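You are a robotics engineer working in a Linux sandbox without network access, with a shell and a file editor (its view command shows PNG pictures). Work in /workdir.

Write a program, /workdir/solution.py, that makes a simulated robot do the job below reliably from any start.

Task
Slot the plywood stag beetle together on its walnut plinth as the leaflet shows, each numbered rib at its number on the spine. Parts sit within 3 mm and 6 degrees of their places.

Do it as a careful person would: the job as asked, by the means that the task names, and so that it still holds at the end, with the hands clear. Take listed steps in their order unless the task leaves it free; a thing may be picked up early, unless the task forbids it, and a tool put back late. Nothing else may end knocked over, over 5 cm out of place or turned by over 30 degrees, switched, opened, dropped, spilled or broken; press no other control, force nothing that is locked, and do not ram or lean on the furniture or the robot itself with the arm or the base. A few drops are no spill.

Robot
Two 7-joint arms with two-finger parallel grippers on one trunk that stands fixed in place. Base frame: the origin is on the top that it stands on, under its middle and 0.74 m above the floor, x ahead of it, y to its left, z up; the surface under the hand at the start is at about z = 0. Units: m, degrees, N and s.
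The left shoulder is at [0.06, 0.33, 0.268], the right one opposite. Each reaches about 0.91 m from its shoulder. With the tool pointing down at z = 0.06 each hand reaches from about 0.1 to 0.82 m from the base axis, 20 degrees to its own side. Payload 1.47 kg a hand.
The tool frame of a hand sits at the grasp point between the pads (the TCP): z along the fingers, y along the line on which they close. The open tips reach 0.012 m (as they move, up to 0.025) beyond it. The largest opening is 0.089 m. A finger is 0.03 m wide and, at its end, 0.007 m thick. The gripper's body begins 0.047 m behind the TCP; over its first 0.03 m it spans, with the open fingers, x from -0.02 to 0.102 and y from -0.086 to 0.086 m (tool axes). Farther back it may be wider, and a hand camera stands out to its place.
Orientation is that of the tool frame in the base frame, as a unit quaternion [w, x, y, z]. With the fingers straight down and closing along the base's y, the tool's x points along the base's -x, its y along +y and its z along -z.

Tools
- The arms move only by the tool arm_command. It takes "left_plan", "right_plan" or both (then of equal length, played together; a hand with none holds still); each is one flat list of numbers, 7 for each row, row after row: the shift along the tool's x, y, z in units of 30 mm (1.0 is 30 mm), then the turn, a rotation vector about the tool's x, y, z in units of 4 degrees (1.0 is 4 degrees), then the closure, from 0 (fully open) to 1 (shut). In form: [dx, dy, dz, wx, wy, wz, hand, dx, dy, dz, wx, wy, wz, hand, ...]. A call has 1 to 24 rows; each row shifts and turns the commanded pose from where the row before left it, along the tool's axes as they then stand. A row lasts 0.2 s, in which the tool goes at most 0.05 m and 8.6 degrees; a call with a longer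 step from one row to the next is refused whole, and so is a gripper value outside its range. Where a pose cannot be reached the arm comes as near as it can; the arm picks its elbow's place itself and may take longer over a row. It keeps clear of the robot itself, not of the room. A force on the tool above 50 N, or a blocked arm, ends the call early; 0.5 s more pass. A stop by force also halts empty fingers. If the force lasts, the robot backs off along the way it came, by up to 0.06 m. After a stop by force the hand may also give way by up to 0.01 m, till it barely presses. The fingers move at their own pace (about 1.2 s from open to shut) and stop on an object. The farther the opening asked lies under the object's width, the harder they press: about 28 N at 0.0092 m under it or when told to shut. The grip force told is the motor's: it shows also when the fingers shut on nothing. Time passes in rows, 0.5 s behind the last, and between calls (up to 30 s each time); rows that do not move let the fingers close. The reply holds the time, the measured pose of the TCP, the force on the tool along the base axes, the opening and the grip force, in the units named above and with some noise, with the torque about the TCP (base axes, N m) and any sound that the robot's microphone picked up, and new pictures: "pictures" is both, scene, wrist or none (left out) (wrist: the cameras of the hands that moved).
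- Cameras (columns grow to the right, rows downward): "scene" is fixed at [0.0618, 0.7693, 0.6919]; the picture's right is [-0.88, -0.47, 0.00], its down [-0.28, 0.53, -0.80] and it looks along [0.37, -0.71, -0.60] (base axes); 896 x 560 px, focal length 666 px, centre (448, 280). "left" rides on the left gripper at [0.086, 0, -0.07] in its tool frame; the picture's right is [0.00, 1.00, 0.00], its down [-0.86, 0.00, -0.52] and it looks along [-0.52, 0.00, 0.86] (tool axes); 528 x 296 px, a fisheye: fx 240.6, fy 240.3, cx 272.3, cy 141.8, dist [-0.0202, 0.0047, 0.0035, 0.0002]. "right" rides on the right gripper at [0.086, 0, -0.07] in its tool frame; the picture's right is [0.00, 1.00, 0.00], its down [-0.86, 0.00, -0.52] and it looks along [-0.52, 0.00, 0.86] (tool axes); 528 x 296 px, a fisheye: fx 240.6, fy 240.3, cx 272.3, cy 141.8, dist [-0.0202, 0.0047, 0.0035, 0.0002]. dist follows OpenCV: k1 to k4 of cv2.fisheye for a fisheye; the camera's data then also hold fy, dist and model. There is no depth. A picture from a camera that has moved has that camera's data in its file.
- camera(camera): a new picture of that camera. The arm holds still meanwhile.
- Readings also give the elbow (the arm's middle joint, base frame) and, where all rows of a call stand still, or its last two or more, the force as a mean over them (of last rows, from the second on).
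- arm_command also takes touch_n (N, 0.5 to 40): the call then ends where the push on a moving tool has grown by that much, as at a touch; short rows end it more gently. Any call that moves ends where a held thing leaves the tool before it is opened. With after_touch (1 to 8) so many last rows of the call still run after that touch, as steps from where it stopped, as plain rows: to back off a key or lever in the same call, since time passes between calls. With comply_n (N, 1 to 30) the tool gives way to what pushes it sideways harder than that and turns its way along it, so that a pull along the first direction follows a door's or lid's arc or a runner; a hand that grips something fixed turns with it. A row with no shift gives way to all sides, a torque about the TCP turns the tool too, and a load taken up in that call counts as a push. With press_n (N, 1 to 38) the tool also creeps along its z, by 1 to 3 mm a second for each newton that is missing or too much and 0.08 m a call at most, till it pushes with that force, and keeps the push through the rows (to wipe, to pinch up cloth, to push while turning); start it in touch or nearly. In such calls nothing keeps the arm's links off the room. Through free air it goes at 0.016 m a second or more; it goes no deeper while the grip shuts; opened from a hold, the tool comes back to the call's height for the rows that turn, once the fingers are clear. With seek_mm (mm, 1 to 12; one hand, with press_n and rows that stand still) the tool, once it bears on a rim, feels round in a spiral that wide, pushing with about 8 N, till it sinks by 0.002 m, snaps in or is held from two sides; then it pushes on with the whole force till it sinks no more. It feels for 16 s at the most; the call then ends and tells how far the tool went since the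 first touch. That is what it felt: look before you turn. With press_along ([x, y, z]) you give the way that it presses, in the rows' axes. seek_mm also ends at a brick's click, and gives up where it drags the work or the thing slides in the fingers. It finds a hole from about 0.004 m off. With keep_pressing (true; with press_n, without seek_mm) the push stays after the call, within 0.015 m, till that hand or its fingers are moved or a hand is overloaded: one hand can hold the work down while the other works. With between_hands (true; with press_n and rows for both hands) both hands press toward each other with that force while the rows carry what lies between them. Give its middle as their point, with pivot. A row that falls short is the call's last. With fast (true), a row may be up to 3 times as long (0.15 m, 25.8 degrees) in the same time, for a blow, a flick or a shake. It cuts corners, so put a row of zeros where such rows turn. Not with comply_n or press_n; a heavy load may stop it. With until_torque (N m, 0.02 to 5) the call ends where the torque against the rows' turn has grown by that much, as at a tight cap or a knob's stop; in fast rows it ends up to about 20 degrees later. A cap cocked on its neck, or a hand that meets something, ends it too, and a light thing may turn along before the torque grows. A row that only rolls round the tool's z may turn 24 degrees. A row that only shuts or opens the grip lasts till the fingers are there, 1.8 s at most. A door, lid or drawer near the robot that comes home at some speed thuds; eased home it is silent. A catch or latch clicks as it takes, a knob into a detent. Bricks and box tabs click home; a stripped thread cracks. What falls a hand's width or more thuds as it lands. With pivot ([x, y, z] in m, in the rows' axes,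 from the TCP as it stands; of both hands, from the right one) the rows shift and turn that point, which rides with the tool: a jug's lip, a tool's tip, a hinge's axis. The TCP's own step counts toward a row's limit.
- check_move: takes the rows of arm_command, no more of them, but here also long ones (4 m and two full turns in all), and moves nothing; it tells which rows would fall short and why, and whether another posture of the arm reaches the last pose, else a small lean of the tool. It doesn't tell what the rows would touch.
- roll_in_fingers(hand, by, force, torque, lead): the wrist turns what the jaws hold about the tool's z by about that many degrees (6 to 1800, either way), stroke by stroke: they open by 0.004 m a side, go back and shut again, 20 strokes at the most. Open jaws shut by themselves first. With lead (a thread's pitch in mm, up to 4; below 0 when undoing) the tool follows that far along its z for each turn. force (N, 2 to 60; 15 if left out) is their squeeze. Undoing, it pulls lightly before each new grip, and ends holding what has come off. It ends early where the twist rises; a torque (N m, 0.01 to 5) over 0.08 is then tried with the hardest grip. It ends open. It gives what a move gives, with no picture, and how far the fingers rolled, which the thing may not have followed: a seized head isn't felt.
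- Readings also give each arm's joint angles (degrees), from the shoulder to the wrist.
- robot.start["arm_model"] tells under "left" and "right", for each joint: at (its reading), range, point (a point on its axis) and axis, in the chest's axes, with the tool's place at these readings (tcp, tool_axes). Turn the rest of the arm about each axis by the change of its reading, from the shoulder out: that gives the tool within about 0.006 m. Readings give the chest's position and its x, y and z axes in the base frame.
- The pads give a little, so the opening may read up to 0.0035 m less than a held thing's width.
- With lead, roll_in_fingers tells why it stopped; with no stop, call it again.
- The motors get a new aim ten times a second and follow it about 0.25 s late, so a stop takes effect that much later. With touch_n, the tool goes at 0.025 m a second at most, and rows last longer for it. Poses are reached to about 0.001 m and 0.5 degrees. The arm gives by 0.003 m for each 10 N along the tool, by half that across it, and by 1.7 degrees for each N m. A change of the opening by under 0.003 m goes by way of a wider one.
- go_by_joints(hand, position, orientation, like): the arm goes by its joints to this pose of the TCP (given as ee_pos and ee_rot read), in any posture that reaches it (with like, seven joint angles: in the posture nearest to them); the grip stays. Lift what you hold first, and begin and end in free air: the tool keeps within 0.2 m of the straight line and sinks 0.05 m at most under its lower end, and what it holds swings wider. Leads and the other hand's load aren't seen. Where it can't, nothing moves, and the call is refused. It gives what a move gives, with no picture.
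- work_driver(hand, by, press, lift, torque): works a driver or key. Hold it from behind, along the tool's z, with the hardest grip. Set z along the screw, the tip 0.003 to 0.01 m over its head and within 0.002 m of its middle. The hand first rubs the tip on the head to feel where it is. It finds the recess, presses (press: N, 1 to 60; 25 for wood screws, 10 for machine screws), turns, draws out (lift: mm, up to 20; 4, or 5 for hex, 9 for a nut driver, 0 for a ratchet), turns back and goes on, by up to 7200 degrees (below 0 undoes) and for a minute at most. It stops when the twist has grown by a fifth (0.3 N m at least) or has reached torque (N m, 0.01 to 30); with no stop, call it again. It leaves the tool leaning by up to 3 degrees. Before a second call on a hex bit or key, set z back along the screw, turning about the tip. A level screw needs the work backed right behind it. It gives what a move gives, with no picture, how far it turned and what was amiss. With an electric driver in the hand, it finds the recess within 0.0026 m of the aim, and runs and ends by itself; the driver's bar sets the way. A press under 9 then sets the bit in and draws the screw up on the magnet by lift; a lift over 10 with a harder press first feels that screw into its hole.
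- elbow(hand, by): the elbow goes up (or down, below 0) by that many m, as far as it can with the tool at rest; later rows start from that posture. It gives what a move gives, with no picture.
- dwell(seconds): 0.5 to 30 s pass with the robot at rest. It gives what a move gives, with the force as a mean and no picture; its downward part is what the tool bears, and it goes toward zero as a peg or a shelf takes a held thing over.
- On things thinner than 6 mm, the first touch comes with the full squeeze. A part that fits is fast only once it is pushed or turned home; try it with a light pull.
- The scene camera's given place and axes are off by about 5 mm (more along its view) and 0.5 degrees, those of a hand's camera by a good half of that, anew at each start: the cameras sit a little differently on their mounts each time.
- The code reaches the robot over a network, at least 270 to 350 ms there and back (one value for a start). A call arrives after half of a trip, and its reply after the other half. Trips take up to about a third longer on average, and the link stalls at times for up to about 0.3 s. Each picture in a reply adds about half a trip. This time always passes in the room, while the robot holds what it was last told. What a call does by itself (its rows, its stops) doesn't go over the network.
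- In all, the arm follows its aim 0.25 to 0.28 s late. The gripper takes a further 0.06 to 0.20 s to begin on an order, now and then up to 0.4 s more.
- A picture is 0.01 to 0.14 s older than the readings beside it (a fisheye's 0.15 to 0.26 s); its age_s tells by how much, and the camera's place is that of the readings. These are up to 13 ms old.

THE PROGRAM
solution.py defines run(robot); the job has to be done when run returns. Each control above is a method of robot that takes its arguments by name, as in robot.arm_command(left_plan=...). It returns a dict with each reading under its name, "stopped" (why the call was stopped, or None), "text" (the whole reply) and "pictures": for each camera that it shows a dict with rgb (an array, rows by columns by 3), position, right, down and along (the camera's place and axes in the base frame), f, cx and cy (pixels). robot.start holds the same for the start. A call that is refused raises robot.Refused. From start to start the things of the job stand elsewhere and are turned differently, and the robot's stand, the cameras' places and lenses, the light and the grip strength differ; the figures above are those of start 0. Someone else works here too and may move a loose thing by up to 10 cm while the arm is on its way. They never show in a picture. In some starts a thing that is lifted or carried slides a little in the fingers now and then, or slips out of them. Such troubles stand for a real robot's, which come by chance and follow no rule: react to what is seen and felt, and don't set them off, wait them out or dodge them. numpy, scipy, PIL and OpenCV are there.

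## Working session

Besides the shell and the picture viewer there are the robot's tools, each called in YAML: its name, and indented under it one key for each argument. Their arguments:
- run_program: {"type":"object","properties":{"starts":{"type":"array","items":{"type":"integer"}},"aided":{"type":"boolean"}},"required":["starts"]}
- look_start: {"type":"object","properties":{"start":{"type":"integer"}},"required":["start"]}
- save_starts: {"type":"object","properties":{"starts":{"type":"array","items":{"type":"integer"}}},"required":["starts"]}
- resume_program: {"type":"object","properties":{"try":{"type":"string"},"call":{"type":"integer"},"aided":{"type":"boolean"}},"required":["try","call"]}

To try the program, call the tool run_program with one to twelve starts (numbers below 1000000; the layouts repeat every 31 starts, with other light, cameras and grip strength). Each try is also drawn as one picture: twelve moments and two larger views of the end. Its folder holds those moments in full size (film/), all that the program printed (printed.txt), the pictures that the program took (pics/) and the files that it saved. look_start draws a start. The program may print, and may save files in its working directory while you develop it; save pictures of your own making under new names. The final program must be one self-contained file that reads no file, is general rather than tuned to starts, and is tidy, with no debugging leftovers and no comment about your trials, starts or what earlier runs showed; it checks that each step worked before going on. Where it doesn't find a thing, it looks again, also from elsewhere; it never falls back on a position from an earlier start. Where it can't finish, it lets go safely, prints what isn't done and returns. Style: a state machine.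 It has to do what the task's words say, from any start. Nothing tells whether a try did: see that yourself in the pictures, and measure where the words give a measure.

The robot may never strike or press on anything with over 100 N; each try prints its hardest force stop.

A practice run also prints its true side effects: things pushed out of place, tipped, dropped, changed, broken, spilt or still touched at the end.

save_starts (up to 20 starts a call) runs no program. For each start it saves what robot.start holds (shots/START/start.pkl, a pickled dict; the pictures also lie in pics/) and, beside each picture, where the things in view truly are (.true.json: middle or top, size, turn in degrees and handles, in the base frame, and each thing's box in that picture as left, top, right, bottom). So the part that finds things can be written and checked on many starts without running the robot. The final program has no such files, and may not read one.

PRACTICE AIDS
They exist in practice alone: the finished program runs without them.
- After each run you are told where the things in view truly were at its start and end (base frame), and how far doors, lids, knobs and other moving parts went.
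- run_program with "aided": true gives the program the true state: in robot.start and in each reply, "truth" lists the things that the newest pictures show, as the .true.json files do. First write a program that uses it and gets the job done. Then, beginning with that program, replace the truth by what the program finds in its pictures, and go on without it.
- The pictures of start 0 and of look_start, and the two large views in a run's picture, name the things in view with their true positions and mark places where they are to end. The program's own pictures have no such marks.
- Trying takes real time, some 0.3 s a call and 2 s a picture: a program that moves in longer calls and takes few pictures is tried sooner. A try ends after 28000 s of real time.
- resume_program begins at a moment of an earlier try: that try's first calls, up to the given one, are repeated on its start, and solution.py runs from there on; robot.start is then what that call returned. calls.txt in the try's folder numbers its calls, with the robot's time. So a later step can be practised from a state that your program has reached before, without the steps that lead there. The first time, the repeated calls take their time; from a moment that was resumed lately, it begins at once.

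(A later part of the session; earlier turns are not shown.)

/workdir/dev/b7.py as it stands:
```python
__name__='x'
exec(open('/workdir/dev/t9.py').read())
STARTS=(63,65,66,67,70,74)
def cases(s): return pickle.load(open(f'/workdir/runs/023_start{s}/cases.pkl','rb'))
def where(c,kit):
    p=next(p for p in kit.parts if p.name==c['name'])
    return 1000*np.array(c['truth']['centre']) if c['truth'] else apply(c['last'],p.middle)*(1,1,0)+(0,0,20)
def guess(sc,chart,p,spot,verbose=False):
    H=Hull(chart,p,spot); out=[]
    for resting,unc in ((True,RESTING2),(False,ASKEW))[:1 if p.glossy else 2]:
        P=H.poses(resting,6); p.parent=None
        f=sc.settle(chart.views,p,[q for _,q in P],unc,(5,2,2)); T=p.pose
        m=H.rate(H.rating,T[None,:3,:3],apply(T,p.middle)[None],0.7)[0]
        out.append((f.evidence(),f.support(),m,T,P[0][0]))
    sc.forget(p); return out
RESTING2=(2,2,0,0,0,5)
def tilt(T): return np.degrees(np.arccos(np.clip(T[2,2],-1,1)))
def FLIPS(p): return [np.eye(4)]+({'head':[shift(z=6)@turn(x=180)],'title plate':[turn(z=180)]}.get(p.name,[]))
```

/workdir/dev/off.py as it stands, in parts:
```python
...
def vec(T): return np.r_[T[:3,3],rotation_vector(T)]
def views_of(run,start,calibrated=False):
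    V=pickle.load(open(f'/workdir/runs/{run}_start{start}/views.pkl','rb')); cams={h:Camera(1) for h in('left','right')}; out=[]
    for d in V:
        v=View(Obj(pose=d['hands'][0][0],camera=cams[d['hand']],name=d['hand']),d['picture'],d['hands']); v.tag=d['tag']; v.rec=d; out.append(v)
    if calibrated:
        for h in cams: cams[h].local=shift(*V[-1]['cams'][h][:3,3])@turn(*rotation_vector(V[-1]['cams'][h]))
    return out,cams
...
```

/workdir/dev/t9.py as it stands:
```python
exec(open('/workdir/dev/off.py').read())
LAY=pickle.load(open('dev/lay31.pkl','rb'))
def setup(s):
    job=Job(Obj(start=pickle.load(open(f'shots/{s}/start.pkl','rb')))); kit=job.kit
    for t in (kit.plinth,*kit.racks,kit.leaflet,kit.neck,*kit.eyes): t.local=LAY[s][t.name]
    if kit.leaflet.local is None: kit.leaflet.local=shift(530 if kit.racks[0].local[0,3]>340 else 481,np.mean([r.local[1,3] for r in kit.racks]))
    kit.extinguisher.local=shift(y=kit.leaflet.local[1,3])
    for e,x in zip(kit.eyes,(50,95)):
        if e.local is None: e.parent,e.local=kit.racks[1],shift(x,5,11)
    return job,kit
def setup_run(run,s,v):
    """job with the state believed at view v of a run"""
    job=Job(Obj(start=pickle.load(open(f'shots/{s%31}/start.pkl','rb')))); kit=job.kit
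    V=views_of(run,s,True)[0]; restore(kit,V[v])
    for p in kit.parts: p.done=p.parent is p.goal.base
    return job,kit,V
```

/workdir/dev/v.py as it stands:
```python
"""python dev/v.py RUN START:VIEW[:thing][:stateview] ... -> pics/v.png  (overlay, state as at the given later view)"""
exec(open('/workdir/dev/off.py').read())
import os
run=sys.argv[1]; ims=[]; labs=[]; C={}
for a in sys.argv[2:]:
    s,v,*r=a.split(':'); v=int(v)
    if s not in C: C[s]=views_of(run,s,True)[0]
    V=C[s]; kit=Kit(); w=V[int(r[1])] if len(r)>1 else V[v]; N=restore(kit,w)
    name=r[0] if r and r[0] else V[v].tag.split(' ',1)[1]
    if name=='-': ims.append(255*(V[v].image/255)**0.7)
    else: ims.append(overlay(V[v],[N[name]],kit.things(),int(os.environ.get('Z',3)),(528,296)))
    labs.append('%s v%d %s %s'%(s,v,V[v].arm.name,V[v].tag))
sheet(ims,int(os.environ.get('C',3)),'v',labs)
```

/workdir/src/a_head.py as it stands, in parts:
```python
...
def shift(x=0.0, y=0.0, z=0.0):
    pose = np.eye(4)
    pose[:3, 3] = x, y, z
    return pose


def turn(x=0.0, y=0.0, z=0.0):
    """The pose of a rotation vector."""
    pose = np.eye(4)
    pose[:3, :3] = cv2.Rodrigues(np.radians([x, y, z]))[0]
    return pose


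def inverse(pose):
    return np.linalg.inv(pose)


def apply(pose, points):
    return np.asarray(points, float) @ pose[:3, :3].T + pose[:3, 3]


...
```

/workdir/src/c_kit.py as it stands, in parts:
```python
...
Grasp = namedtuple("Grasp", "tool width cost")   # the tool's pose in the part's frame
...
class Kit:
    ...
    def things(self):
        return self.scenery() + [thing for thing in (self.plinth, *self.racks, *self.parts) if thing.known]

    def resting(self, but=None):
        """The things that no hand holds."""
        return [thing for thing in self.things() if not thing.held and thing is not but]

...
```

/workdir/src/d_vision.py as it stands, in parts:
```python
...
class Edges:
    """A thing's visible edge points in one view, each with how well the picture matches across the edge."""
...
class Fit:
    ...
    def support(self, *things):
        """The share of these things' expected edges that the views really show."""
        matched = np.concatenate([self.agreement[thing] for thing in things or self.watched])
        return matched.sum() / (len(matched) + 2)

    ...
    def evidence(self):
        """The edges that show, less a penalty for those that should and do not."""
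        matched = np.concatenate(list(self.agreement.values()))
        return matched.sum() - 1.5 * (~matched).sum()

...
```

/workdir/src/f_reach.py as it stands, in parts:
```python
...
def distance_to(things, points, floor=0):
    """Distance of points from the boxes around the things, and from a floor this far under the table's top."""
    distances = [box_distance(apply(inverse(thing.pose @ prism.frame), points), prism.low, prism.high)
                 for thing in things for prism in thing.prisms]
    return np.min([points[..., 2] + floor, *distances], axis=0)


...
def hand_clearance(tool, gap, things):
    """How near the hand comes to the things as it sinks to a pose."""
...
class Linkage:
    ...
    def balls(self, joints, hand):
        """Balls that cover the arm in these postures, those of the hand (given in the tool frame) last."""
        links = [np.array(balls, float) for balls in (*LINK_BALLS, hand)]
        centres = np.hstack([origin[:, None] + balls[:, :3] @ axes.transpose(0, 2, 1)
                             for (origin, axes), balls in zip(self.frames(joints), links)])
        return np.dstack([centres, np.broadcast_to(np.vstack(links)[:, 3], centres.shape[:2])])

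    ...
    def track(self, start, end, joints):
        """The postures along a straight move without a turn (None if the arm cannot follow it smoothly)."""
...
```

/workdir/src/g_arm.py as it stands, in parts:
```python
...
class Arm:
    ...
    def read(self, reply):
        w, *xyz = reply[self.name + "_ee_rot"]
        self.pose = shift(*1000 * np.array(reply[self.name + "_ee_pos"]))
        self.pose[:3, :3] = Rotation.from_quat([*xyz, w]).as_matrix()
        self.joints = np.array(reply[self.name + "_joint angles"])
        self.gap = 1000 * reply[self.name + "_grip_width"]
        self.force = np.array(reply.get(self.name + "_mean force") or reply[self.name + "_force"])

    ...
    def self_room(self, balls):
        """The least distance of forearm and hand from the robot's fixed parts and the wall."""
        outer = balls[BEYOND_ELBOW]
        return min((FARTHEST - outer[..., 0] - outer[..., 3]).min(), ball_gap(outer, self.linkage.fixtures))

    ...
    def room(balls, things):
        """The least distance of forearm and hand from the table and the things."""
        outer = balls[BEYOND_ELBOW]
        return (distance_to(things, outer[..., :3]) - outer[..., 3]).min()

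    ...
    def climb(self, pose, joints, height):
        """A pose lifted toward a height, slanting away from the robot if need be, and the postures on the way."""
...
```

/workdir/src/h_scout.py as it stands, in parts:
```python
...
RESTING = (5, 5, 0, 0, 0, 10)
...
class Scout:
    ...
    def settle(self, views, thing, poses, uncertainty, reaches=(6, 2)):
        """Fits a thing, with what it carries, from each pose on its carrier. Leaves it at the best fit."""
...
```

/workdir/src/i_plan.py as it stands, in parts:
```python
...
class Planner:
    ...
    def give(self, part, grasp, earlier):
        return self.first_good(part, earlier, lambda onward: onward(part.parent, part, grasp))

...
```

```bash
cd /workdir; sed -n '1780,1818p;1855,1922p' runs/024_start27/log.txt | cut -c1-220; Z=8 python dev/v.py 024 27:310::313 27:311::313 27:312::313 27:313 27:314 27:315 27:316 27:317 27:292
```

```text
   #1142 t=3004 l r6 {'touch_n': 6} at [191.3 316.1 149.5] err [0.4 0.  0.2] F [ 0.   0.5 -0.2] gap 12.8 
== align left eye
   #1143 t=3007 r go  at [ 449.9 -182.   299.4] err [ 0.  -1.  -0.6] F [ 0.5 -0.2 -0.2] gap 13.0 [ 10. -23.  -0. 133.  27.  59.  48.]
   #1144 t=3010 r go  at [235.3 161.5 246.2] err [ 0.7 -0.7  0.8] F [-0.6  0.   0. ] gap 13.0 [ 62.  -6.   2. 133.  56.  33.  95.]
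   #1145 t=3011 r r1 {'pictures': 'wrist'} at [235.3 161.5 246.1] err [ 0.7 -0.7  0.7] F [ 0.   0.3 -0. ] gap 13.0 
   #1146 t=3012 l r1 {'pictures': 'wrist'} at [191.3 316.2 149.4] err [0.4 0.1 0.1] F [ 0.1 -0.2  0. ] gap 12.8 
     fit v293 0.80 | plinth [0.2 0.2 0.  0.  0.  0.1] | plinth 43/43
     fit v293 0.90 | head [ 0.  -0.3  0.4  0.1 -0.1 -0.2] | head 406/447
     fit v293 0.31 | left eye [ 0.  0.  0.  0. -0.  0.] | left eye 8/24
     fit v293 0.42 | left eye [ 0.  -0.6  1.3  0.2  0.   0. ] | left eye 10/22
== insert left eye
   #1147 t=3016 l r5 {'touch_n': 3} at [191.7 315.9 137.1] err [ 0.4 -0.1  0.2] F [ 0.   0.  -0.2] gap 12.8 
   #1148 t=3020 l r18 {'touch_n': 1.5} at [190.7 316.9 129.3] err [-0.6  0.9  1.1] F [-0.1  0.  -0.3] rot [ 0.04 -0.26  0.1 ] gap 12.8 
== release left eye
   #1149 t=3022 l r1  at [191.  316.7 129. ] err [-0.3  0.7  0.8] F [ 0. -0.  0.] gap 19.4 
   #1150 t=3024 l r7  at [191.3 316.8 177.9] err [-0.   0.8 -0.3] F [0.  0.2 0. ] gap 19.4 
== verify left eye
   #1151 t=3025 l r1 {'pictures': 'wrist'} at [191.4 316.6 178.7] err [0.1 0.6 0.5] F [-0.2 -0.1  0.2] gap 19.4 
   #1152 t=3026 r r1 {'pictures': 'wrist'} at [235.2 161.5 246.1] err [ 0.6 -0.7  0.7] F [ 0.5 -0.2  0. ] gap 13.0 
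     fit v295 0.90 | plinth [-0.1  0.2  0.   0.   0.  -0.3] | plinth 40/40
     fit v295 0.96 | left eye [ 0.3  0.3 -0.6 -0.   0.  -0. ] | left eye 44/44
== choose left eye
== approach right eye
   #1153 t=3042 l r1  at [191.4 316.6 178.6] err [0.1 0.6 0.4] F [ 0.   0.2 -0.3] gap 27.1 
   #1154 t=3044 r go  at [ 451.9 -184.5  300.8] err [ 1.2 -1.6  0.9] F [-0.2  0.1  0.3] gap 13.0 [  8. -22.   1. 133.  28.  59.  47.]
   #1155 t=3046 r go  at [ 257.7 -528.2  329.7] err [-0.3 -0.2 -0.3] F [ 1.1 -0.4  0.2] gap 13.0 [-44. -39.  -1. 134.  -0.  85.   0.]
   #1156 t=3050 l go  at [386.   88.2  96. ] err [ 0.3 -1.  -0.4] F [ 1.   0.3 -0.2] gap 27.1 [ 43.   8.   7. 133. -36.  56. 134.]
   #1157 t=3051 l r1 {'pictures': 'wrist'} at [385.5  88.9  96.1] err [-0.2 -0.3 -0.3] F [-0.1 -0.   0.2] gap 27.1 
     fit v296 0.92 | right eye [-0.4  0.7  0.   0.   0.  -0. ] | right eye 24/24
== grip right eye
   #1158 t=3055 l r13 {'touch_n': 4} at [385.8  89.   37. ] err [0.1 0.6 0.6] F [-0.2 -0.1 -0.1] gap 27.1 
   #1159 t=3057 l r1  at [385.6  89.1  36.8] err [-0.1  0.7  0.4] F [-0.3 -0.  -0.2] gap 12.8 
   #1160 t=3059 l r8  at [384.9  87.1  97. ] err [-0.8 -1.3  0.6] F [-0.3  0.3 -0.5] gap 12.8 
== carry right eye
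== recover right eye
== survey right eye
   #1161 t=3062 l go  at [385.7  88.4 187.7] err [ 197.4 -100.6 -147.5] F [ 0.1  0.7 -0.9] gap 0.2 [ 47.  -2.   4. 128. -30.  68. 126.] stopped (left hand): the held thing left the tool; the commanded pose is now the mea
== recover right eye
== survey right eye
   #1194 t=3134 l r1 {'pictures': 'wrist'} at [370.6  43.3 129.7] err [-0.3  0.1  0.1] F [0.1 0.2 0. ] gap 0.2 
     settle v312 right eye 3 0.90 64 [346.1  24.3   0. ] [ 0.  0. -0.]
== choose right eye
== approach right eye
   #1195 t=3166 l r1  at [370.6  43.3 129.7] err [-0.3  0.1  0.1] F [0.1 0.2 0. ] gap 22.9 
   #1196 t=3169 l go  at [346.3  34.8  93. ] err [ 0.1 -0.   0.1] F [ 0.4 -0.1  0.4] gap 22.9 [ 38.   2.   8. 140.  -1.  39. -44.]
   #1197 t=3170 l r1 {'pictures': 'wrist'} at [346.6  34.8  93.1] err [ 0.4 -0.   0.2] F [-0.3  0.1 -0.1] gap 22.9 
     fit v313 0.79 | right eye [ 0.2 -0.8  0.   0.   0.   0. ] | right eye 15/17
== grip right eye
   #1198 t=3174 l r13 {'touch_n': 4} at [346.   34.4  32.5] err [-0.4  0.4 -0.4] F [-0.8 -0.2  0.1] gap 22.9 
   #1199 t=3175 l r1  at [345.9  34.4  32.5] err [-0.5  0.4 -0.4] F [-0.2  0.  -0. ] gap 12.7 
   #1200 t=3178 l r8  at [345.9  34.4  92.3] err [-0.5  0.4 -0.6] F [0.7 0.6 0.2] gap 12.7 
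== carry right eye
   #1201 t=3180 l r4  at [346.   33.8 191.8] err [-0.4 -0.2  1.8] F [ 0.7 -0.1  0.6] gap 12.7 
   #1202 t=3185 l go  at [491.7  72.6 334.9] err [-0.3  0.2 -0.2] F [-1.1  0.2 -0.5] gap 12.7 [ 38. -22. -11. 143. 128.  25.  47.]
   REFUSED go_by_joints it found no way there; nothing moved {'hand': 'left', 'position': [0.2173416208227265, 0.3335440318072376, 0.19], 'orientation': [-0.0009257590193313258, 0.7704658044383985, -0.6374806200842351, 0
   #1203 t=3189 l go  at [216.8 333.5 239.6] err [-0.5 -0.  -0.4] F [-0.2 -0.3  0.8] gap 12.7 [ 31. -36. -18. 145. 168. -70. 121.]
   #1204 t=3194 l r12 {'touch_n': 6} at [216.4 333.5 147.2] err [-0.9 -0.   0.9] F [-0.3 -0.5 -0.5] gap 12.7 
== align right eye
   #1205 t=3196 r go  at [ 456.4 -394.8  332.9] err [0.7 0.9 0.3] F [ 0.2  0.3 -0.2] gap 13.0 [-22. -35.   1. 142.  34.  52.  31.]
   #1206 t=3200 r go  at [249.6 164.6 246.5] err [ 0.4 -0.2  0.4] F [-0.1  0.6  0.5] gap 13.0 [ 60.  -6.   4. 133.  56.  29.  98.]
   #1207 t=3201 r r1 {'pictures': 'wrist'} at [249.6 164.7 246.3] err [ 0.4 -0.1  0.2] F [-0.  -0.3 -0.2] gap 13.0 
   #1208 t=3202 l r1 {'pictures': 'wrist'} at [216.4 333.5 147.1] err [-0.9 -0.   0.8] F [-0.1 -0.3  0.4] gap 12.7 
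     fit v315 0.89 | plinth [-0.1  0.2  0.   0.   0.   0.1] | plinth 84/86
     fit v315 0.91 | head [ 0.1  0.1 -0.2 -0.   0.  -0.2] | head 279/310
     fit v315 0.56 | right eye [-0.  -0.1 -0.1  0.  -0.   0. ] | right eye 19/32
     fit v315 0.54 | right eye [-0.  -0.1 -0.4  0.3 -0.   0. ] | right eye 19/33
== insert right eye
   #1209 t=3205 l r5 {'touch_n': 3} at [216.4 333.5 133.8] err [-0.5 -0.3  0.2] F [0.  0.2 0.5] gap 12.7 
   #1210 t=3208 l r18 {'touch_n': 1.5} at [216.5 334.1 129.5] err [0. 0. 0.] F [-0.1  0.1 -0.4] rot [-0.03 -0.21  0.1 ] gap 12.7  stopped in row 12 (left hand): the force on the tool changed by as much as was asked; the 
   #1211 t=3210 l r3  at [217.8 334.4 132.6] err [ 0.9  0.6 -0.5] F [-0.3 -0.4  0.8] gap 12.7 
   #1212 t=3213 l r17 {'touch_n': 1.5} at [217.9 333.5 129.5] err [0. 0. 0.] F [-0.4  1.3  0.4] rot [-0.31  0.17  0.17] gap 12.7  stopped in row 11 (left hand): the force on the tool changed by as much as was asked; the 
   #1213 t=3214 l r3  at [216.4 334.3 132.3] err [-0.5  0.8 -0.8] F [-0.7  0.6 -0.1] gap 12.7 
   #1214 t=3217 l r17 {'touch_n': 1.5} at [215.9 333.7 129.6] err [0. 0. 0.] F [0.2 0.2 1.3] rot [ 0.36  0.07 -0.32] gap 12.7  stopped in row 8 (left hand): the force on the tool changed by as much as was asked; the comm
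   #1215 t=3218 l r3  at [217.4 335.  132.3] err [ 0.3  1.  -0.8] F [-0.2  0.1  0.3] gap 12.7 
   #1216 t=3221 l r17 {'touch_n': 1.5} at [217.6 333.7 129.2] err [0. 0. 0.] F [0.1 0.3 0.3] rot [-0.02 -0.21 -0.4 ] gap 12.7  stopped in row 9 (left hand): the force on the tool changed by as much as was asked; the comm
   #1217 t=3222 l r3  at [216.6 334.3 133.5] err [0.1 0.6 0.4] F [0.4 1.2 0. ] gap 12.7 
   #1218 t=3225 l r17 {'touch_n': 1.5} at [216.8 334.1 129.6] err [0. 0. 0.] F [-0.1 -0.8  0.1] rot [-0.23  0.26  0.17] gap 12.7  stopped in row 9 (left hand): the force on the tool changed by as much as was asked; the c
   #1219 t=3226 l r3  at [216.6 333.5 133.6] err [-0.7  0.   0.5] F [-0.3 -0.4  0.8] gap 12.7 
   #1220 t=3229 l r17 {'touch_n': 1.5} at [216.9 333.5 129.4] err [0. 0. 0.] F [ 0.1 -0.9  1.2] rot [ 0.05 -0.12  0.58] gap 12.7  stopped in row 10 (left hand): the force on the tool changed by as much as was asked; the 
   #1221 t=3231 l r3  at [216.5 334.3 132.7] err [-0.2  0.  -0.4] F [0.8 0.4 0.5] gap 12.7 
   #1222 t=3234 l r17 {'touch_n': 1.5} at [217.4 334.5 129.6] err [0. 0. 0.] F [ 0.6 -0.1  0.7] rot [ 0.36  0.07 -0.56] gap 12.7  stopped in row 11 (left hand): the force on the tool changed by as much as was asked; the 
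   #1223 t=3235 l r3  at [216.4 333.6 132.3] err [-0.2  0.4 -0.8] F [-0.4  1.2 -0.2] gap 12.7 
   #1224 t=3238 l r17 {'touch_n': 1.5} at [215.7 333.5 129.6] err [0. 0. 0.] F [0.2 0.3 1.7] rot [-0.11 -0.14 -0.15] gap 12.7  stopped in row 9 (left hand): the force on the tool changed by as much as was asked; the comm
   #1225 t=3239 l r3  at [217.4 333.6 133.3] err [-0.1 -0.4  0.2] F [-0.3  1.1 -0.2] gap 12.7 
   #1226 t=3242 l r17 {'touch_n': 1.5} at [217.8 334.7 129.4] err [0. 0. 0.] F [-0.1 -0.9  0.1] rot [-0.39  0.24  0.42] gap 12.7  stopped in row 9 (left hand): the force on the tool changed by as much as was asked; the c
   #1227 t=3243 l r3  at [215.7 333.6 133.3] err [-0.5 -0.4  0.2] F [-0.4 -0.1  0.2] gap 12.7 
   #1228 t=3246 l r17 {'touch_n': 1.5} at [216.2 333.  129.8] err [0. 0. 0.] F [ 0.1 -0.8  0.1] rot [ 0.28 -0.02  0.42] gap 12.7  stopped in row 11 (left hand): the force on the tool changed by as much as was asked; the 
   #1229 t=3248 l r3  at [216.7 332.9 132.5] err [-0.5 -0.2 -0.6] F [-0.3  0.3 -0.3] gap 12.7 
   #1230 t=3251 l r17 {'touch_n': 1.5} at [217.9 333.5 129.5] err [0. 0. 0.] F [0.6 0.3 1. ] rot [-0.11 -0.14 -1.05] gap 12.7  stopped in row 10 (left hand): the force on the tool changed by as much as was asked; the com
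   #1231 t=3252 l r3  at [215.8 334.  133.5] err [-1.3 -0.5  0.4] F [ 0.7 -1.  -0.9] gap 12.7 
   #1232 t=3255 l r17 {'touch_n': 1.5} at [216.1 334.1 129.4] err [0. 0. 0.] F [-0.3  0.2  1.6] rot [ 0.12 -0.04  0.42] gap 12.7  stopped in row 10 (left hand): the force on the tool changed by as much as was asked; the 
   #1233 t=3256 l r3  at [216.2 333.9 133. ] err [ 0.   0.6 -0.1] F [ 0.4  0.9 -0.1] gap 12.7 
   #1234 t=3260 l r17 {'touch_n': 1.5} at [216.8 333.3 129.4] err [0. 0. 0.] F [-0.1 -0.8  0.6] rot [ 0.12 -0.04  0.42] gap 12.7  stopped in row 11 (left hand): the force on the tool changed by as much as was asked; the 
   #1235 t=3261 l r3  at [216.8 333.3 132.7] err [-0.9 -0.3 -0.4] F [-0.1 -0.2  0. ] gap 12.7 
   #1236 t=3264 l r17 {'touch_n': 1.5} at [218.2 333.1 129.6] err [0. 0. 0.] F [-0.1  0.5  0.7] rot [-0.09  0.43 -0.15] gap 12.7  stopped in row 9 (left hand): the force on the tool changed by as much as was asked; the c
   #1237 t=3265 l r3  at [216.3 335.4 132.6] err [-0.1  0.9 -0.5] F [-0.2 -0.5  0.6] gap 12.7 
   #1238 t=3268 l r17 {'touch_n': 1.5} at [215.3 335.3 129.6] err [0. 0. 0.] F [-0.4  0.1  0.2] rot [ 0.21 -0.11 -0.56] gap 12.7  stopped in row 10 (left hand): the force on the tool changed by as much as was asked; the 
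   #1239 t=3270 l r4  at [216.6 333.  133.8] err [-0.2  0.2  0.7] F [-0.3  0.7 -0.5] gap 12.7 
   #1240 t=3272 l r17 {'touch_n': 1.5} at [217.  332.7 129.2] err [0. 0. 0.] F [ 0.1 -0.2  0.4] rot [-0.35 -0.24  0.33] gap 12.7  stopped in row 10 (left hand): the force on the tool changed by as much as was asked; the 
   #1241 t=3274 l r3  at [217.4 334.  133.2] err [-0.2 -0.4  0.1] F [-0.2 -0.8 -0.3] gap 12.7 
   #1242 t=3277 l r17 {'touch_n': 1.5} at [218.1 333.7 129.5] err [0. 0. 0.] F [-0.7  0.3  0.3] rot [ 0.12 -0.04  0.42] gap 12.7  stopped in row 12 (left hand): the force on the tool changed by as much as was asked; the 
   #1243 t=3278 l r3  at [214.9 334.5 132.8] err [-1.   0.7 -0.3] F [-1.2 -0.2  0.5] gap 12.7 
   #1244 t=3281 l r17 {'touch_n': 1.5} at [215.5 333.9 129.5] err [0. 0. 0.] F [0.  0.3 0.4] rot [ 0.05 -0.12 -0.57] gap 12.7  stopped in row 9 (left hand): the force on the tool changed by as much as was asked; the comm
   #1245 t=3283 l r5  at [215.  334.5 149.9] err [-0.5  0.6  0.4] F [-0.1 -0.1  0.5] gap 12.7 
== recover right eye
== carry right eye
   #1246 t=3284 l r2  at [215.7 335.1 191. ] err [0.2 1.2 1. ] F [ 0.2  1.1 -0.1] gap 12.7 
```

View /workdir/pics/v.png

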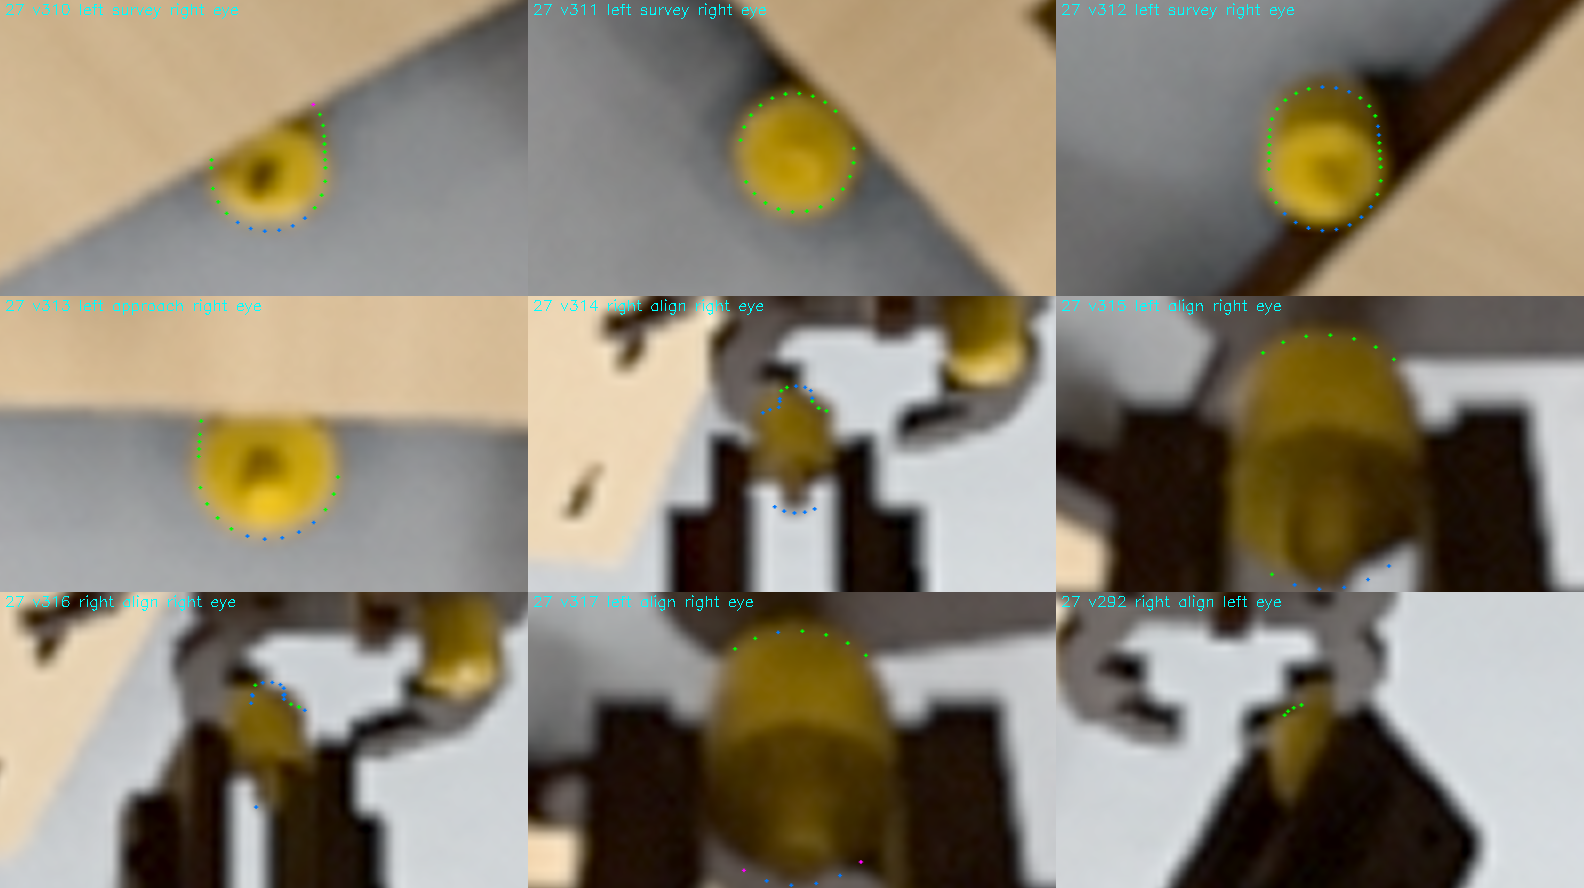

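```bash
cd /workdir; cat runs/024_start16/printed.txt | tail -22 | cut -c1-200; grep -n "settle.*eye" runs/024_start16/log.txt | tail -5; grep -n -B6 -A2 "recover title" runs/024_start3/log.txt | head -60 | cut -c1-230
```

```text
  found left wing rail [ 427. -108.   19.] tilt 90 view 174
DROP right eye call 773 view 196
Trouble: the right eye has left the fingers
  found right eye [ 206. -156.    7.] tilt 90 view 209
Trouble: the right eye is out of reach
  found right eye [ 207. -156.    7.] tilt 90 view 222
Trouble: the right eye is out of reach
  found right eye [ 206. -156.    7.] tilt 90 view 235
Trouble: the right eye is out of reach
  found right eye [ 207. -156.    7.] tilt 90 view 248
Trouble: the right eye is out of reach
  found right eye [ 206. -156.    7.] tilt 90 view 261
Trouble: the right eye is out of reach
  found right eye [ 207. -156.    7.] tilt 90 view 274
Trouble: the right eye is out of reach
  found right eye [ 206. -156.    7.] tilt 90 view 287
Trouble: the right eye is out of reach
  found right eye [ 207. -156.    7.] tilt 90 view 300
Trouble: the right eye is out of reach
  found right eye [ 206. -156.    7.] tilt 90 view 313
Trouble: the right eye is out of reach
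Not done: right eye, title plate, feeler
1535:     settle v260 right eye 3 0.95 116 [ 212.5 -148.8    6.5] [ 86. -30. -30.]
1687:     settle v273 right eye 3 0.92 108 [ 213.  -148.7    6.5] [ 86. -33. -33.]
1840:     settle v286 right eye 3 0.93 108 [ 212.5 -148.5    6.5] [ 86. -31. -31.]
1879:     settle v299 right eye 3 0.91 102 [ 212.8 -148.5    6.5] [ 86. -31. -31.]
1918:     settle v312 right eye 3 0.93 110 [ 212.8 -148.8    6.5] [ 86. -32. -32.]
1440-== carry title plate
1441-   #923 t=2350 l go  at [257.6 528.4 330. ] err [-0.4  0.4  0. ] F [ 0.  -0.1  0. ] gap 14.6 [-44. -39.  -1. 134.  -0.  85.   1.]
1442-   #924 t=2351 r r4  at [351.7 -87.8 191.3] err [ 0.4 -1.3  1.3] F [-0.5  1.5  0.1] gap 75.9 
1443-   #925 t=2354 r go  at [312.  259.  189.8] err [ 0.  -0.1 -0.2] F [0.3 0.2 0. ] gap 75.9 [ 66.  36.   1.  73.  -1.  71. -46.]
1444-   #926 t=2358 r r17 {'touch_n': 6} at [281.4 268.7 131.4] err [0. 0. 0.] F [ 0.1 -0.1  0.5] gap 75.9  stopped in row 10 (right hand): the force on the tool changed by as much as was asked; the commanded pose now lies on the 
1445-   #927 t=2360 r r5  at [310.6 259.7 191.5] err [-1.4  0.6  1.5] F [ 0.7 -0.5 -0.5] gap 75.9 
1446:== recover title plate
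1447-== survey title plate
1448-   #928 t=2362 r go  at [ 451.  -251.9  273.5] err [-0.4 -0.5  0. ] F [-0.2 -0.4  0.4] gap 75.9 [ 11. -15.  -0. 125.   0.  70. -23.]
--
1476-   #951 t=2414 l go  at [258.5 527.4 329.9] err [ 0.5 -0.6 -0.1] F [-0.9  0.   0. ] gap 14.6 [-44. -39.  -0. 134.  -1.  85.   1.]
1477-   #952 t=2417 r go  at [ 323.8 -411.5  326.4] err [ 0.3  0.1 -0.4] F [-0.5 -0.4 -1.4] gap 75.9 [-17. -40.   0. 135.   0.  85. -41.]
1478-   #953 t=2419 r go  at [ 486.5 -131.5  320.4] err [ 0.4  1.5 -0.5] F [-0.3  0.4  0.4] gap 75.9 [ 23.  -2.   2. 104.   0.  78. -43.]
1479-   #954 t=2422 r go  at [312.5 257.3 190.7] err [ 1.1 -1.2  0.7] F [ 0.5  0.4 -0.3] gap 75.9 [ 66.  36.   1.  73.  -1.  71. -46.]
1480-   #955 t=2425 r r17 {'touch_n': 6} at [284.  268.  132.4] err [0. 0. 0.] F [ 1.6 -0.1 -0.8] gap 75.9  stopped in row 10 (right hand): the force on the tool changed by as much as was asked; the commanded pose now lies on the 
1481-   #956 t=2428 r r5  at [309.5 260.1 191.2] err [-1.9  1.6  1.2] F [0.4 0.  0.8] gap 75.9 
1482:== recover title plate
1483-== survey title plate
1484-   #957 t=2430 r go  at [ 450.8 -251.8  273.2] err [-0.5 -1.1 -0.3] F [ 0.1 -0.6  0. ] gap 75.9 [ 11. -15.   0. 125.   0.  70. -23.]
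--
1510-     fit v260 0.96 | plinth [ 0.3 -0.4  0.   0.   0.   0.1] rack of the ribs [ 0. -0.  0.  0.  0.  0.] rack of the spine [-0. -0.  0.  0.  0.  0.] | plinth 804/854 rack of the ribs 1005/1016 rack of the spine 1258/1327
1511-== carry title plate
1512-   #980 t=2480 r go  at [ 471.7 -369.7  390.5] err [-0.6 -1.4 -0.3] F [-0.2  0.1 -0.2] gap 75.9 [ -5. -21.  -1. 114.   1.  75. -27.]
1513-   #981 t=2482 r go  at [310.5 257.7 189.1] err [-0.9 -0.6 -0.9] F [0.2 0.5 0.3] gap 75.9 [ 66.  36.   1.  73.  -1.  71. -46.]
1514-   #982 t=2486 r r17 {'touch_n': 6} at [281.7 268.6 130.6] err [0. 0. 0.] F [0.  0.9 0.3] gap 75.9  stopped in row 10 (right hand): the force on the tool changed by as much as was asked; the commanded pose now lies on the row
1515-   #983 t=2489 r r5  at [311.5 259.4 190.3] err [0.1 1.1 0.3] F [ 0.3 -0.8  0.2] gap 75.9 
1516:== recover title plate
1517-== survey title plate
1518-   #984 t=2492 r go  at [ 452.1 -250.4  273.5] err [0.7 0.7 0. ] F [-0.3  0.3  0.2] gap 75.9 [ 12. -15.  -0. 125.  -0.  70. -23.]
```

```bash
cd /workdir; Z=3 python dev/v.py 024 16:206::209 16:207::209 16:208::209 16:310::299 16:311::299 16:312::299
```

```text
Traceback (most recent call last):
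ValueError: not enough values to unpack (expected 2, got 0)

During handling of the above exception, another exception occurred:

Traceback (most recent call last):
  File "/workdir/dev/v.py", line 11, in <module>
    else: ims.append(overlay(V[v],[N[name]],kit.things(),int(os.environ.get('Z',3)),(528,296)))
                     ~~~~~~~^^^^^^^^^^^^^^^^^^^^^^^^^^^^^^^^^^^^^^^^^^^^^^^^^^^^^^^^^^^^^^^^^^
  File "<string>", line 31, in overlay
  File "/workdir/src/d_vision.py", line 92, in __init__
    contour, tangents = thing.contour(apply(inverse(thing.pose), view.pose[:3, 3]))
                                            ~~~~~~~^^^^^^^^^^^^
  File "/workdir/src/a_head.py", line 34, in inverse
    return np.linalg.inv(pose)
           ~~~~~~~~~~~~~^^^^^^
numpy.linalg.LinAlgError: 0-dimensional array given. Array must be at least two-dimensional
```

View /workdir/pics/v.png

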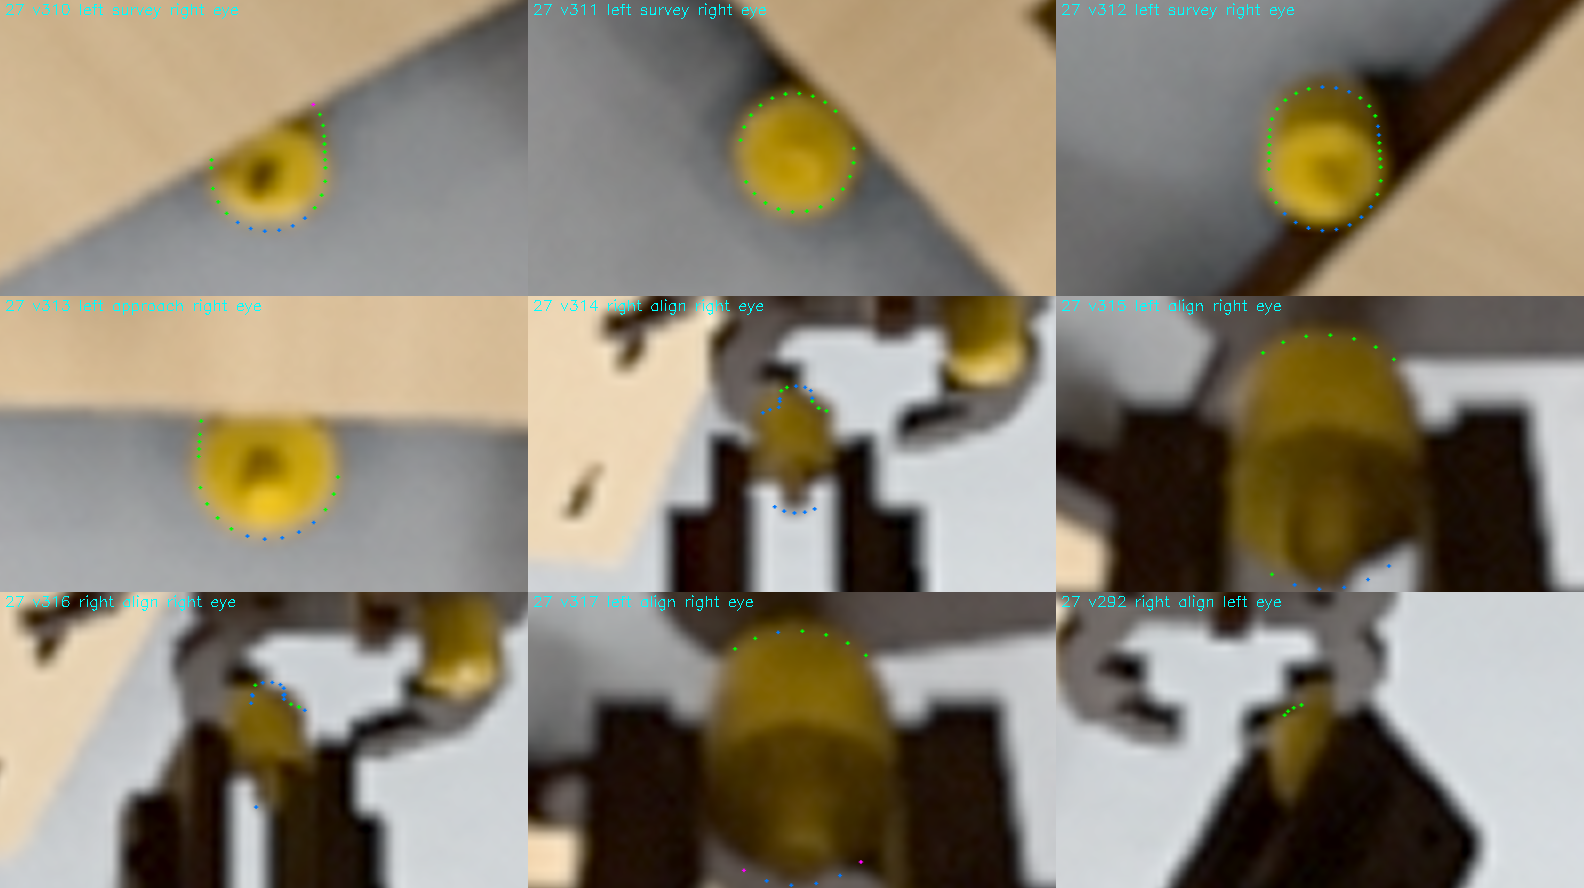

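```bash
cd /workdir; Z=3 python dev/v.py 024 16:206:- 16:207:- 16:208:-
```

```text
(no output)
```

View /workdir/pics/v.png

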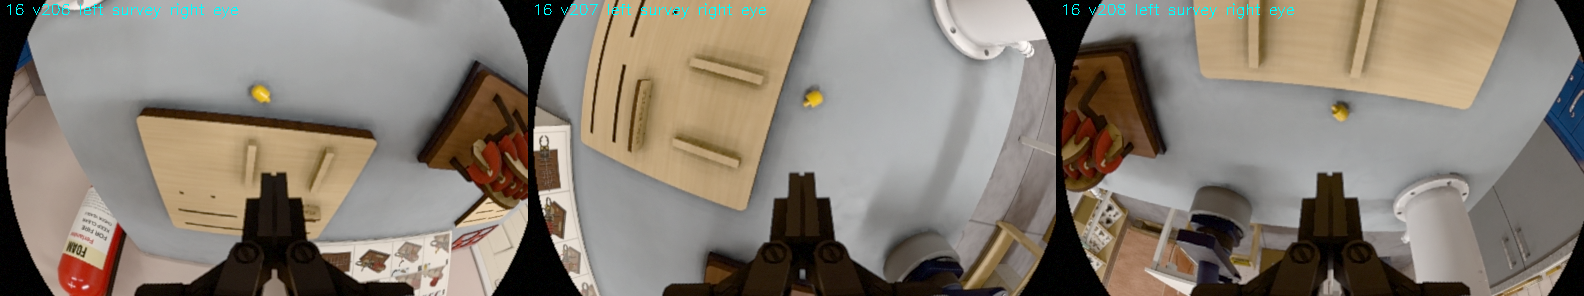

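```bash
cd /workdir; cat dev/b12.py; cat > dev/c1.py <<'EOF'
exec(open('/workdir/dev/t9.py').read())
def test(run,s,a,b,name,sv):
    job,kit,V=setup_run(run,s,sv); p={t.name:t for t in kit.parts}[name]; c=p.centre
    out=[]
    for rest in (np.eye(4),shift(z=19.5)@turn(x=180),shift(z=20.5)@turn(x=180),shift(z=21.5)@turn(x=180)):
        p.parent=None
        f=job.scout.settle(V[a:b],p,[shift(*c[:2])@rest],RESTING,(7,3,2))
        sc=np.concatenate([Edges(v,p,kit.things(),2).scores[:,4] for v in V[a:b]])
        out.append('%.2f %.0f %.3f'%(f.support(),f.evidence(),sc.mean()))
    print(run,s,name,a,b,out)
test('024',27,310,313,'right eye',313); test('024',27,313,314,'right eye',313)
for run,ss in (('024',(3,4,8,16,22,27)),('021',(31,33,38,41,44,45))):
  for s in ss:
    V=views_of(run,s,True)[0]
    for name in('right eye','left eye'):
        k=next(i for i,v in enumerate(V) if v.rec['state'][name][1] is not None)
        test(run,s,k-3,k,name,k)
EOF
python dev/c1.py
```

```text
"""neck and eyes at the start: rank of the true spot, and recognition in the close views"""
exec(open('/workdir/dev/b7.py').read())
LOG=[]; _s=Scout.settle
def st(self,*a):
    f=_s(self,*a); LOG.append((f.evidence(),f.support())); return f
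Scout.settle=st
L=[('021',s) for s in (31,33,37,38,41,42,44,45,46,47,51,61)]+[('023',s) for s in STARTS]
for run,s in L[int(sys.argv[1])::2]:
    V=views_of(run,s,True)[0]; k=next((i for i,v in enumerate(V) if v.tag.startswith('approach')),None)
    job,kit,V=setup_run(run,s,k); n=10 if run=='023' else 8; out=[]; true={p:p.pose for p in (*kit.eyes,kit.neck) if p.known}
    for p in true: p.local=None
    like=(np.abs(GRID[..., 1] - kit.leaflet.pose[1, 3]) < 620) & (GRID[..., 0] > -70)
    for p,T in true.items():
        c=apply(T,p.middle); S=Chart(V[:n],kit.things()).spots(p,like,4); d=[int(math.dist(x[:2],c[:2])) for x in S]
        views=sorted([v for v in V[:k] if v.off_centre(c)<60],key=lambda v:math.dist(v.pose[:3,3],c))[:2]
        LOG.clear(); P=job.scout.recognise(views,p,S[int(np.argmin(d))] if min(d)<40 else c)
        out.append('%s %s %.0f %.2f %s'%(p.name[-4:],d[:1+int(np.argmin(d))],*max(LOG),'NONE' if P is None else '%.1f t%.0f'%(p.distance(P,T),tilt(P)))); p.attach(None,T)
    print(s,*out,sep=' | ',flush=True)
024 27 right eye 310 313 ['0.89 60 0.782', '0.98 91 0.816', '0.77 42 0.763', '0.61 6 0.686']
024 27 right eye 313 314 ['0.84 14 0.844', '0.85 19 0.851', '0.84 18 0.848', '0.87 18 0.860']
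024 3 right eye 16 19 ['0.77 42 0.775', '0.72 36 0.760', '0.85 68 0.801', '0.97 98 0.819']
024 3 left eye 19 22 ['0.74 37 0.761', '0.70 28 0.752', '0.82 58 0.787', '0.86 68 0.798']
024 4 right eye 16 19 ['0.83 56 0.805', '0.75 42 0.788', '0.92 84 0.824', '0.98 99 0.838']
024 4 left eye 19 22 ['0.76 36 0.778', '0.68 22 0.763', '0.88 70 0.810', '0.97 90 0.833']
024 8 right eye 16 19 ['0.97 86 0.840', '0.83 61 0.820', '0.98 100 0.859', '0.98 100 0.862']
024 8 left eye 19 22 ['0.96 84 0.835', '0.78 48 0.813', '0.98 101 0.858', '0.98 100 0.867']
024 16 right eye 16 19 ['0.81 46 0.792', '0.74 35 0.769', '0.88 70 0.812', '0.92 81 0.791']
024 16 left eye 19 22 ['0.80 44 0.781', '0.70 27 0.765', '0.91 76 0.806', '0.98 93 0.823']
024 22 right eye 16 19 ['0.95 79 0.844', '0.79 52 0.821', '0.98 98 0.860', '0.98 93 0.863']
024 22 left eye 19 22 ['0.90 72 0.836', '0.80 54 0.819', '0.98 99 0.856', '0.98 99 0.860']
024 27 right eye 16 19 ['0.97 88 0.838', '0.92 85 0.821', '0.98 101 0.847', '0.94 91 0.841']
024 27 left eye 19 22 ['0.97 82 0.836', '0.93 80 0.833', '0.96 90 0.840', '0.95 88 0.826']
021 31 right eye 11 14 ['0.95 84 0.834', '0.77 50 0.799', '0.92 90 0.839', '0.92 90 0.837']
021 31 left eye 13 16 ['0.97 59 0.865', '0.92 56 0.854', '0.97 63 0.872', '0.95 60 0.855']
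021 33 right eye 11 14 ['0.71 24 0.716', '0.70 22 0.722', '0.84 50 0.783', '0.90 62 0.813']
021 33 left eye 13 16 ['0.85 38 0.790', '0.73 22 0.774', '0.89 46 0.802', '0.97 59 0.804']
021 38 right eye 10 13 ['0.95 94 0.831', '0.82 66 0.808', '0.94 102 0.837', '0.93 99 0.827']
021 38 left eye 12 15 ['0.97 62 0.840', '0.90 58 0.823', '0.97 71 0.852', '0.97 71 0.842']
021 41 right eye 11 14 ['0.97 56 0.849', '0.84 42 0.822', '0.97 65 0.855', '0.96 62 0.842']
021 41 left eye 13 16 ['0.83 36 0.806', '0.76 30 0.779', '0.93 58 0.830', '0.97 68 0.840']
021 44 right eye 11 14 ['0.89 64 0.802', '0.85 60 0.801', '0.97 88 0.840', '0.94 78 0.840']
021 44 left eye 13 16 ['0.89 48 0.804', '0.75 30 0.767', '0.93 62 0.812', '0.82 42 0.809']
021 45 right eye 11 14 ['0.93 80 0.815', '0.74 40 0.788', '0.90 80 0.818', '0.91 84 0.808']
021 45 left eye 13 16 ['0.89 76 0.809', '0.74 44 0.775', '0.90 88 0.822', '0.93 96 0.826']
```

```bash
cd /workdir; cat > dev/c2.py <<'EOF'
exec(open('/workdir/dev/t9.py').read())
for s in (3,8):
    V=views_of('024',s,True)[0]
    k=next(i for i,v in enumerate(V) if v.tag=='survey title plate' and v.rec['state']['title plate'][0]=='right')
    job,kit,V=setup_run('024',s,k); p=kit.parts[-2]; arm=job.arms[1]; p.parent=arm; arm.gap=76
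    g=Grasp(inverse(p.local),76,0); st=job.planner.give(p,g,[])
    pose=st.back@st.tool; j=arm.linkage.track(st.tool,pose,st.joints)[-1]
    top,post=arm.climb(pose,j,190); print(s,vec(pose),vec(top),j)
    for slant in (0,):
      for h in (150,190):
        t=shift(z=h-pose[2,3])@pose; P=arm.linkage.track(pose,t,j); print(' vertical',h,None if P is None else [round(arm.self_room(arm.balls(q)),1) for q in P])
    for u in np.linspace(0,1,9):
        t=shift(*u*(top-pose)[:3,3])@pose
        print('  ',t[:3,3].round(),'hand %.1f'%hand_clearance(t,76,kit.resting()),'part %.1f'%distance_to(kit.resting(),apply(t@p.local,p.points)).min())
    print([round(arm.room(arm.balls(q),kit.resting()),1) for q in post])
EOF
python dev/c2.py
```

```text
3 [ 254.3   274.9    70.71  -99.21 -150.19   -0.  ] [ 311.68  258.63  190.    -99.21 -150.19   -0.  ] [ 72.32  41.86  -0.18  83.27   0.14  54.87 -41.  ]
 vertical 150 [np.float64(14.1), np.float64(19.6), np.float64(15.6), np.float64(7.9)]
 vertical 190 [np.float64(14.1), np.float64(20.5), np.float64(13.3), np.float64(6.0), np.float64(2.9)]
   [254. 275.  71.] hand 9.9 part 9.0
   [261. 273.  86.] hand 9.0 part 4.3
   [269. 271. 101.] hand 6.6 part -0.4
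   [276. 269. 115.] hand 6.7 part -2.5
   [283. 267. 130.] hand 9.0 part -2.5
   [290. 265. 145.] hand 10.0 part -1.7
   [297. 263. 160.] hand 10.0 part 3.1
   [305. 261. 175.] hand 10.0 part 16.0
   [312. 259. 190.] hand 10.0 part 30.2
[np.float64(-17.6), np.float64(-7.2), np.float64(-4.0), np.float64(-5.8), np.float64(5.6), np.float64(26.2)]
8 [ 229.7   231.63   70.44 -107.93 -144.05   -0.  ] [ 281.41  201.64  190.   -107.93 -144.05   -0.  ] [ 72.97  32.77   0.26  98.7   -0.18  48.54 -33.01]
 vertical 150 [np.float64(8.3), np.float64(11.4), np.float64(0.2), np.float64(-8.4)]
 vertical 190 [np.float64(8.3), np.float64(10.7), np.float64(-2.4), np.float64(-10.5), np.float64(-12.7)]
   [230. 232.  70.] hand 10.0 part 9.0
   [236. 228.  85.] hand 8.4 part 3.6
   [243. 224. 100.] hand 6.0 part -1.8
   [249. 220. 115.] hand 5.7 part -2.8
   [256. 217. 130.] hand 8.7 part -3.0
   [262. 213. 145.] hand 9.1 part -2.1
   [268. 209. 160.] hand 10.0 part 3.8
   [275. 205. 175.] hand 10.0 part 16.1
   [281. 202. 190.] hand 10.0 part 31.0
[np.float64(-16.9), np.float64(-7.2), np.float64(-6.4), np.float64(-6.1), np.float64(3.5), np.float64(27.0)]
```

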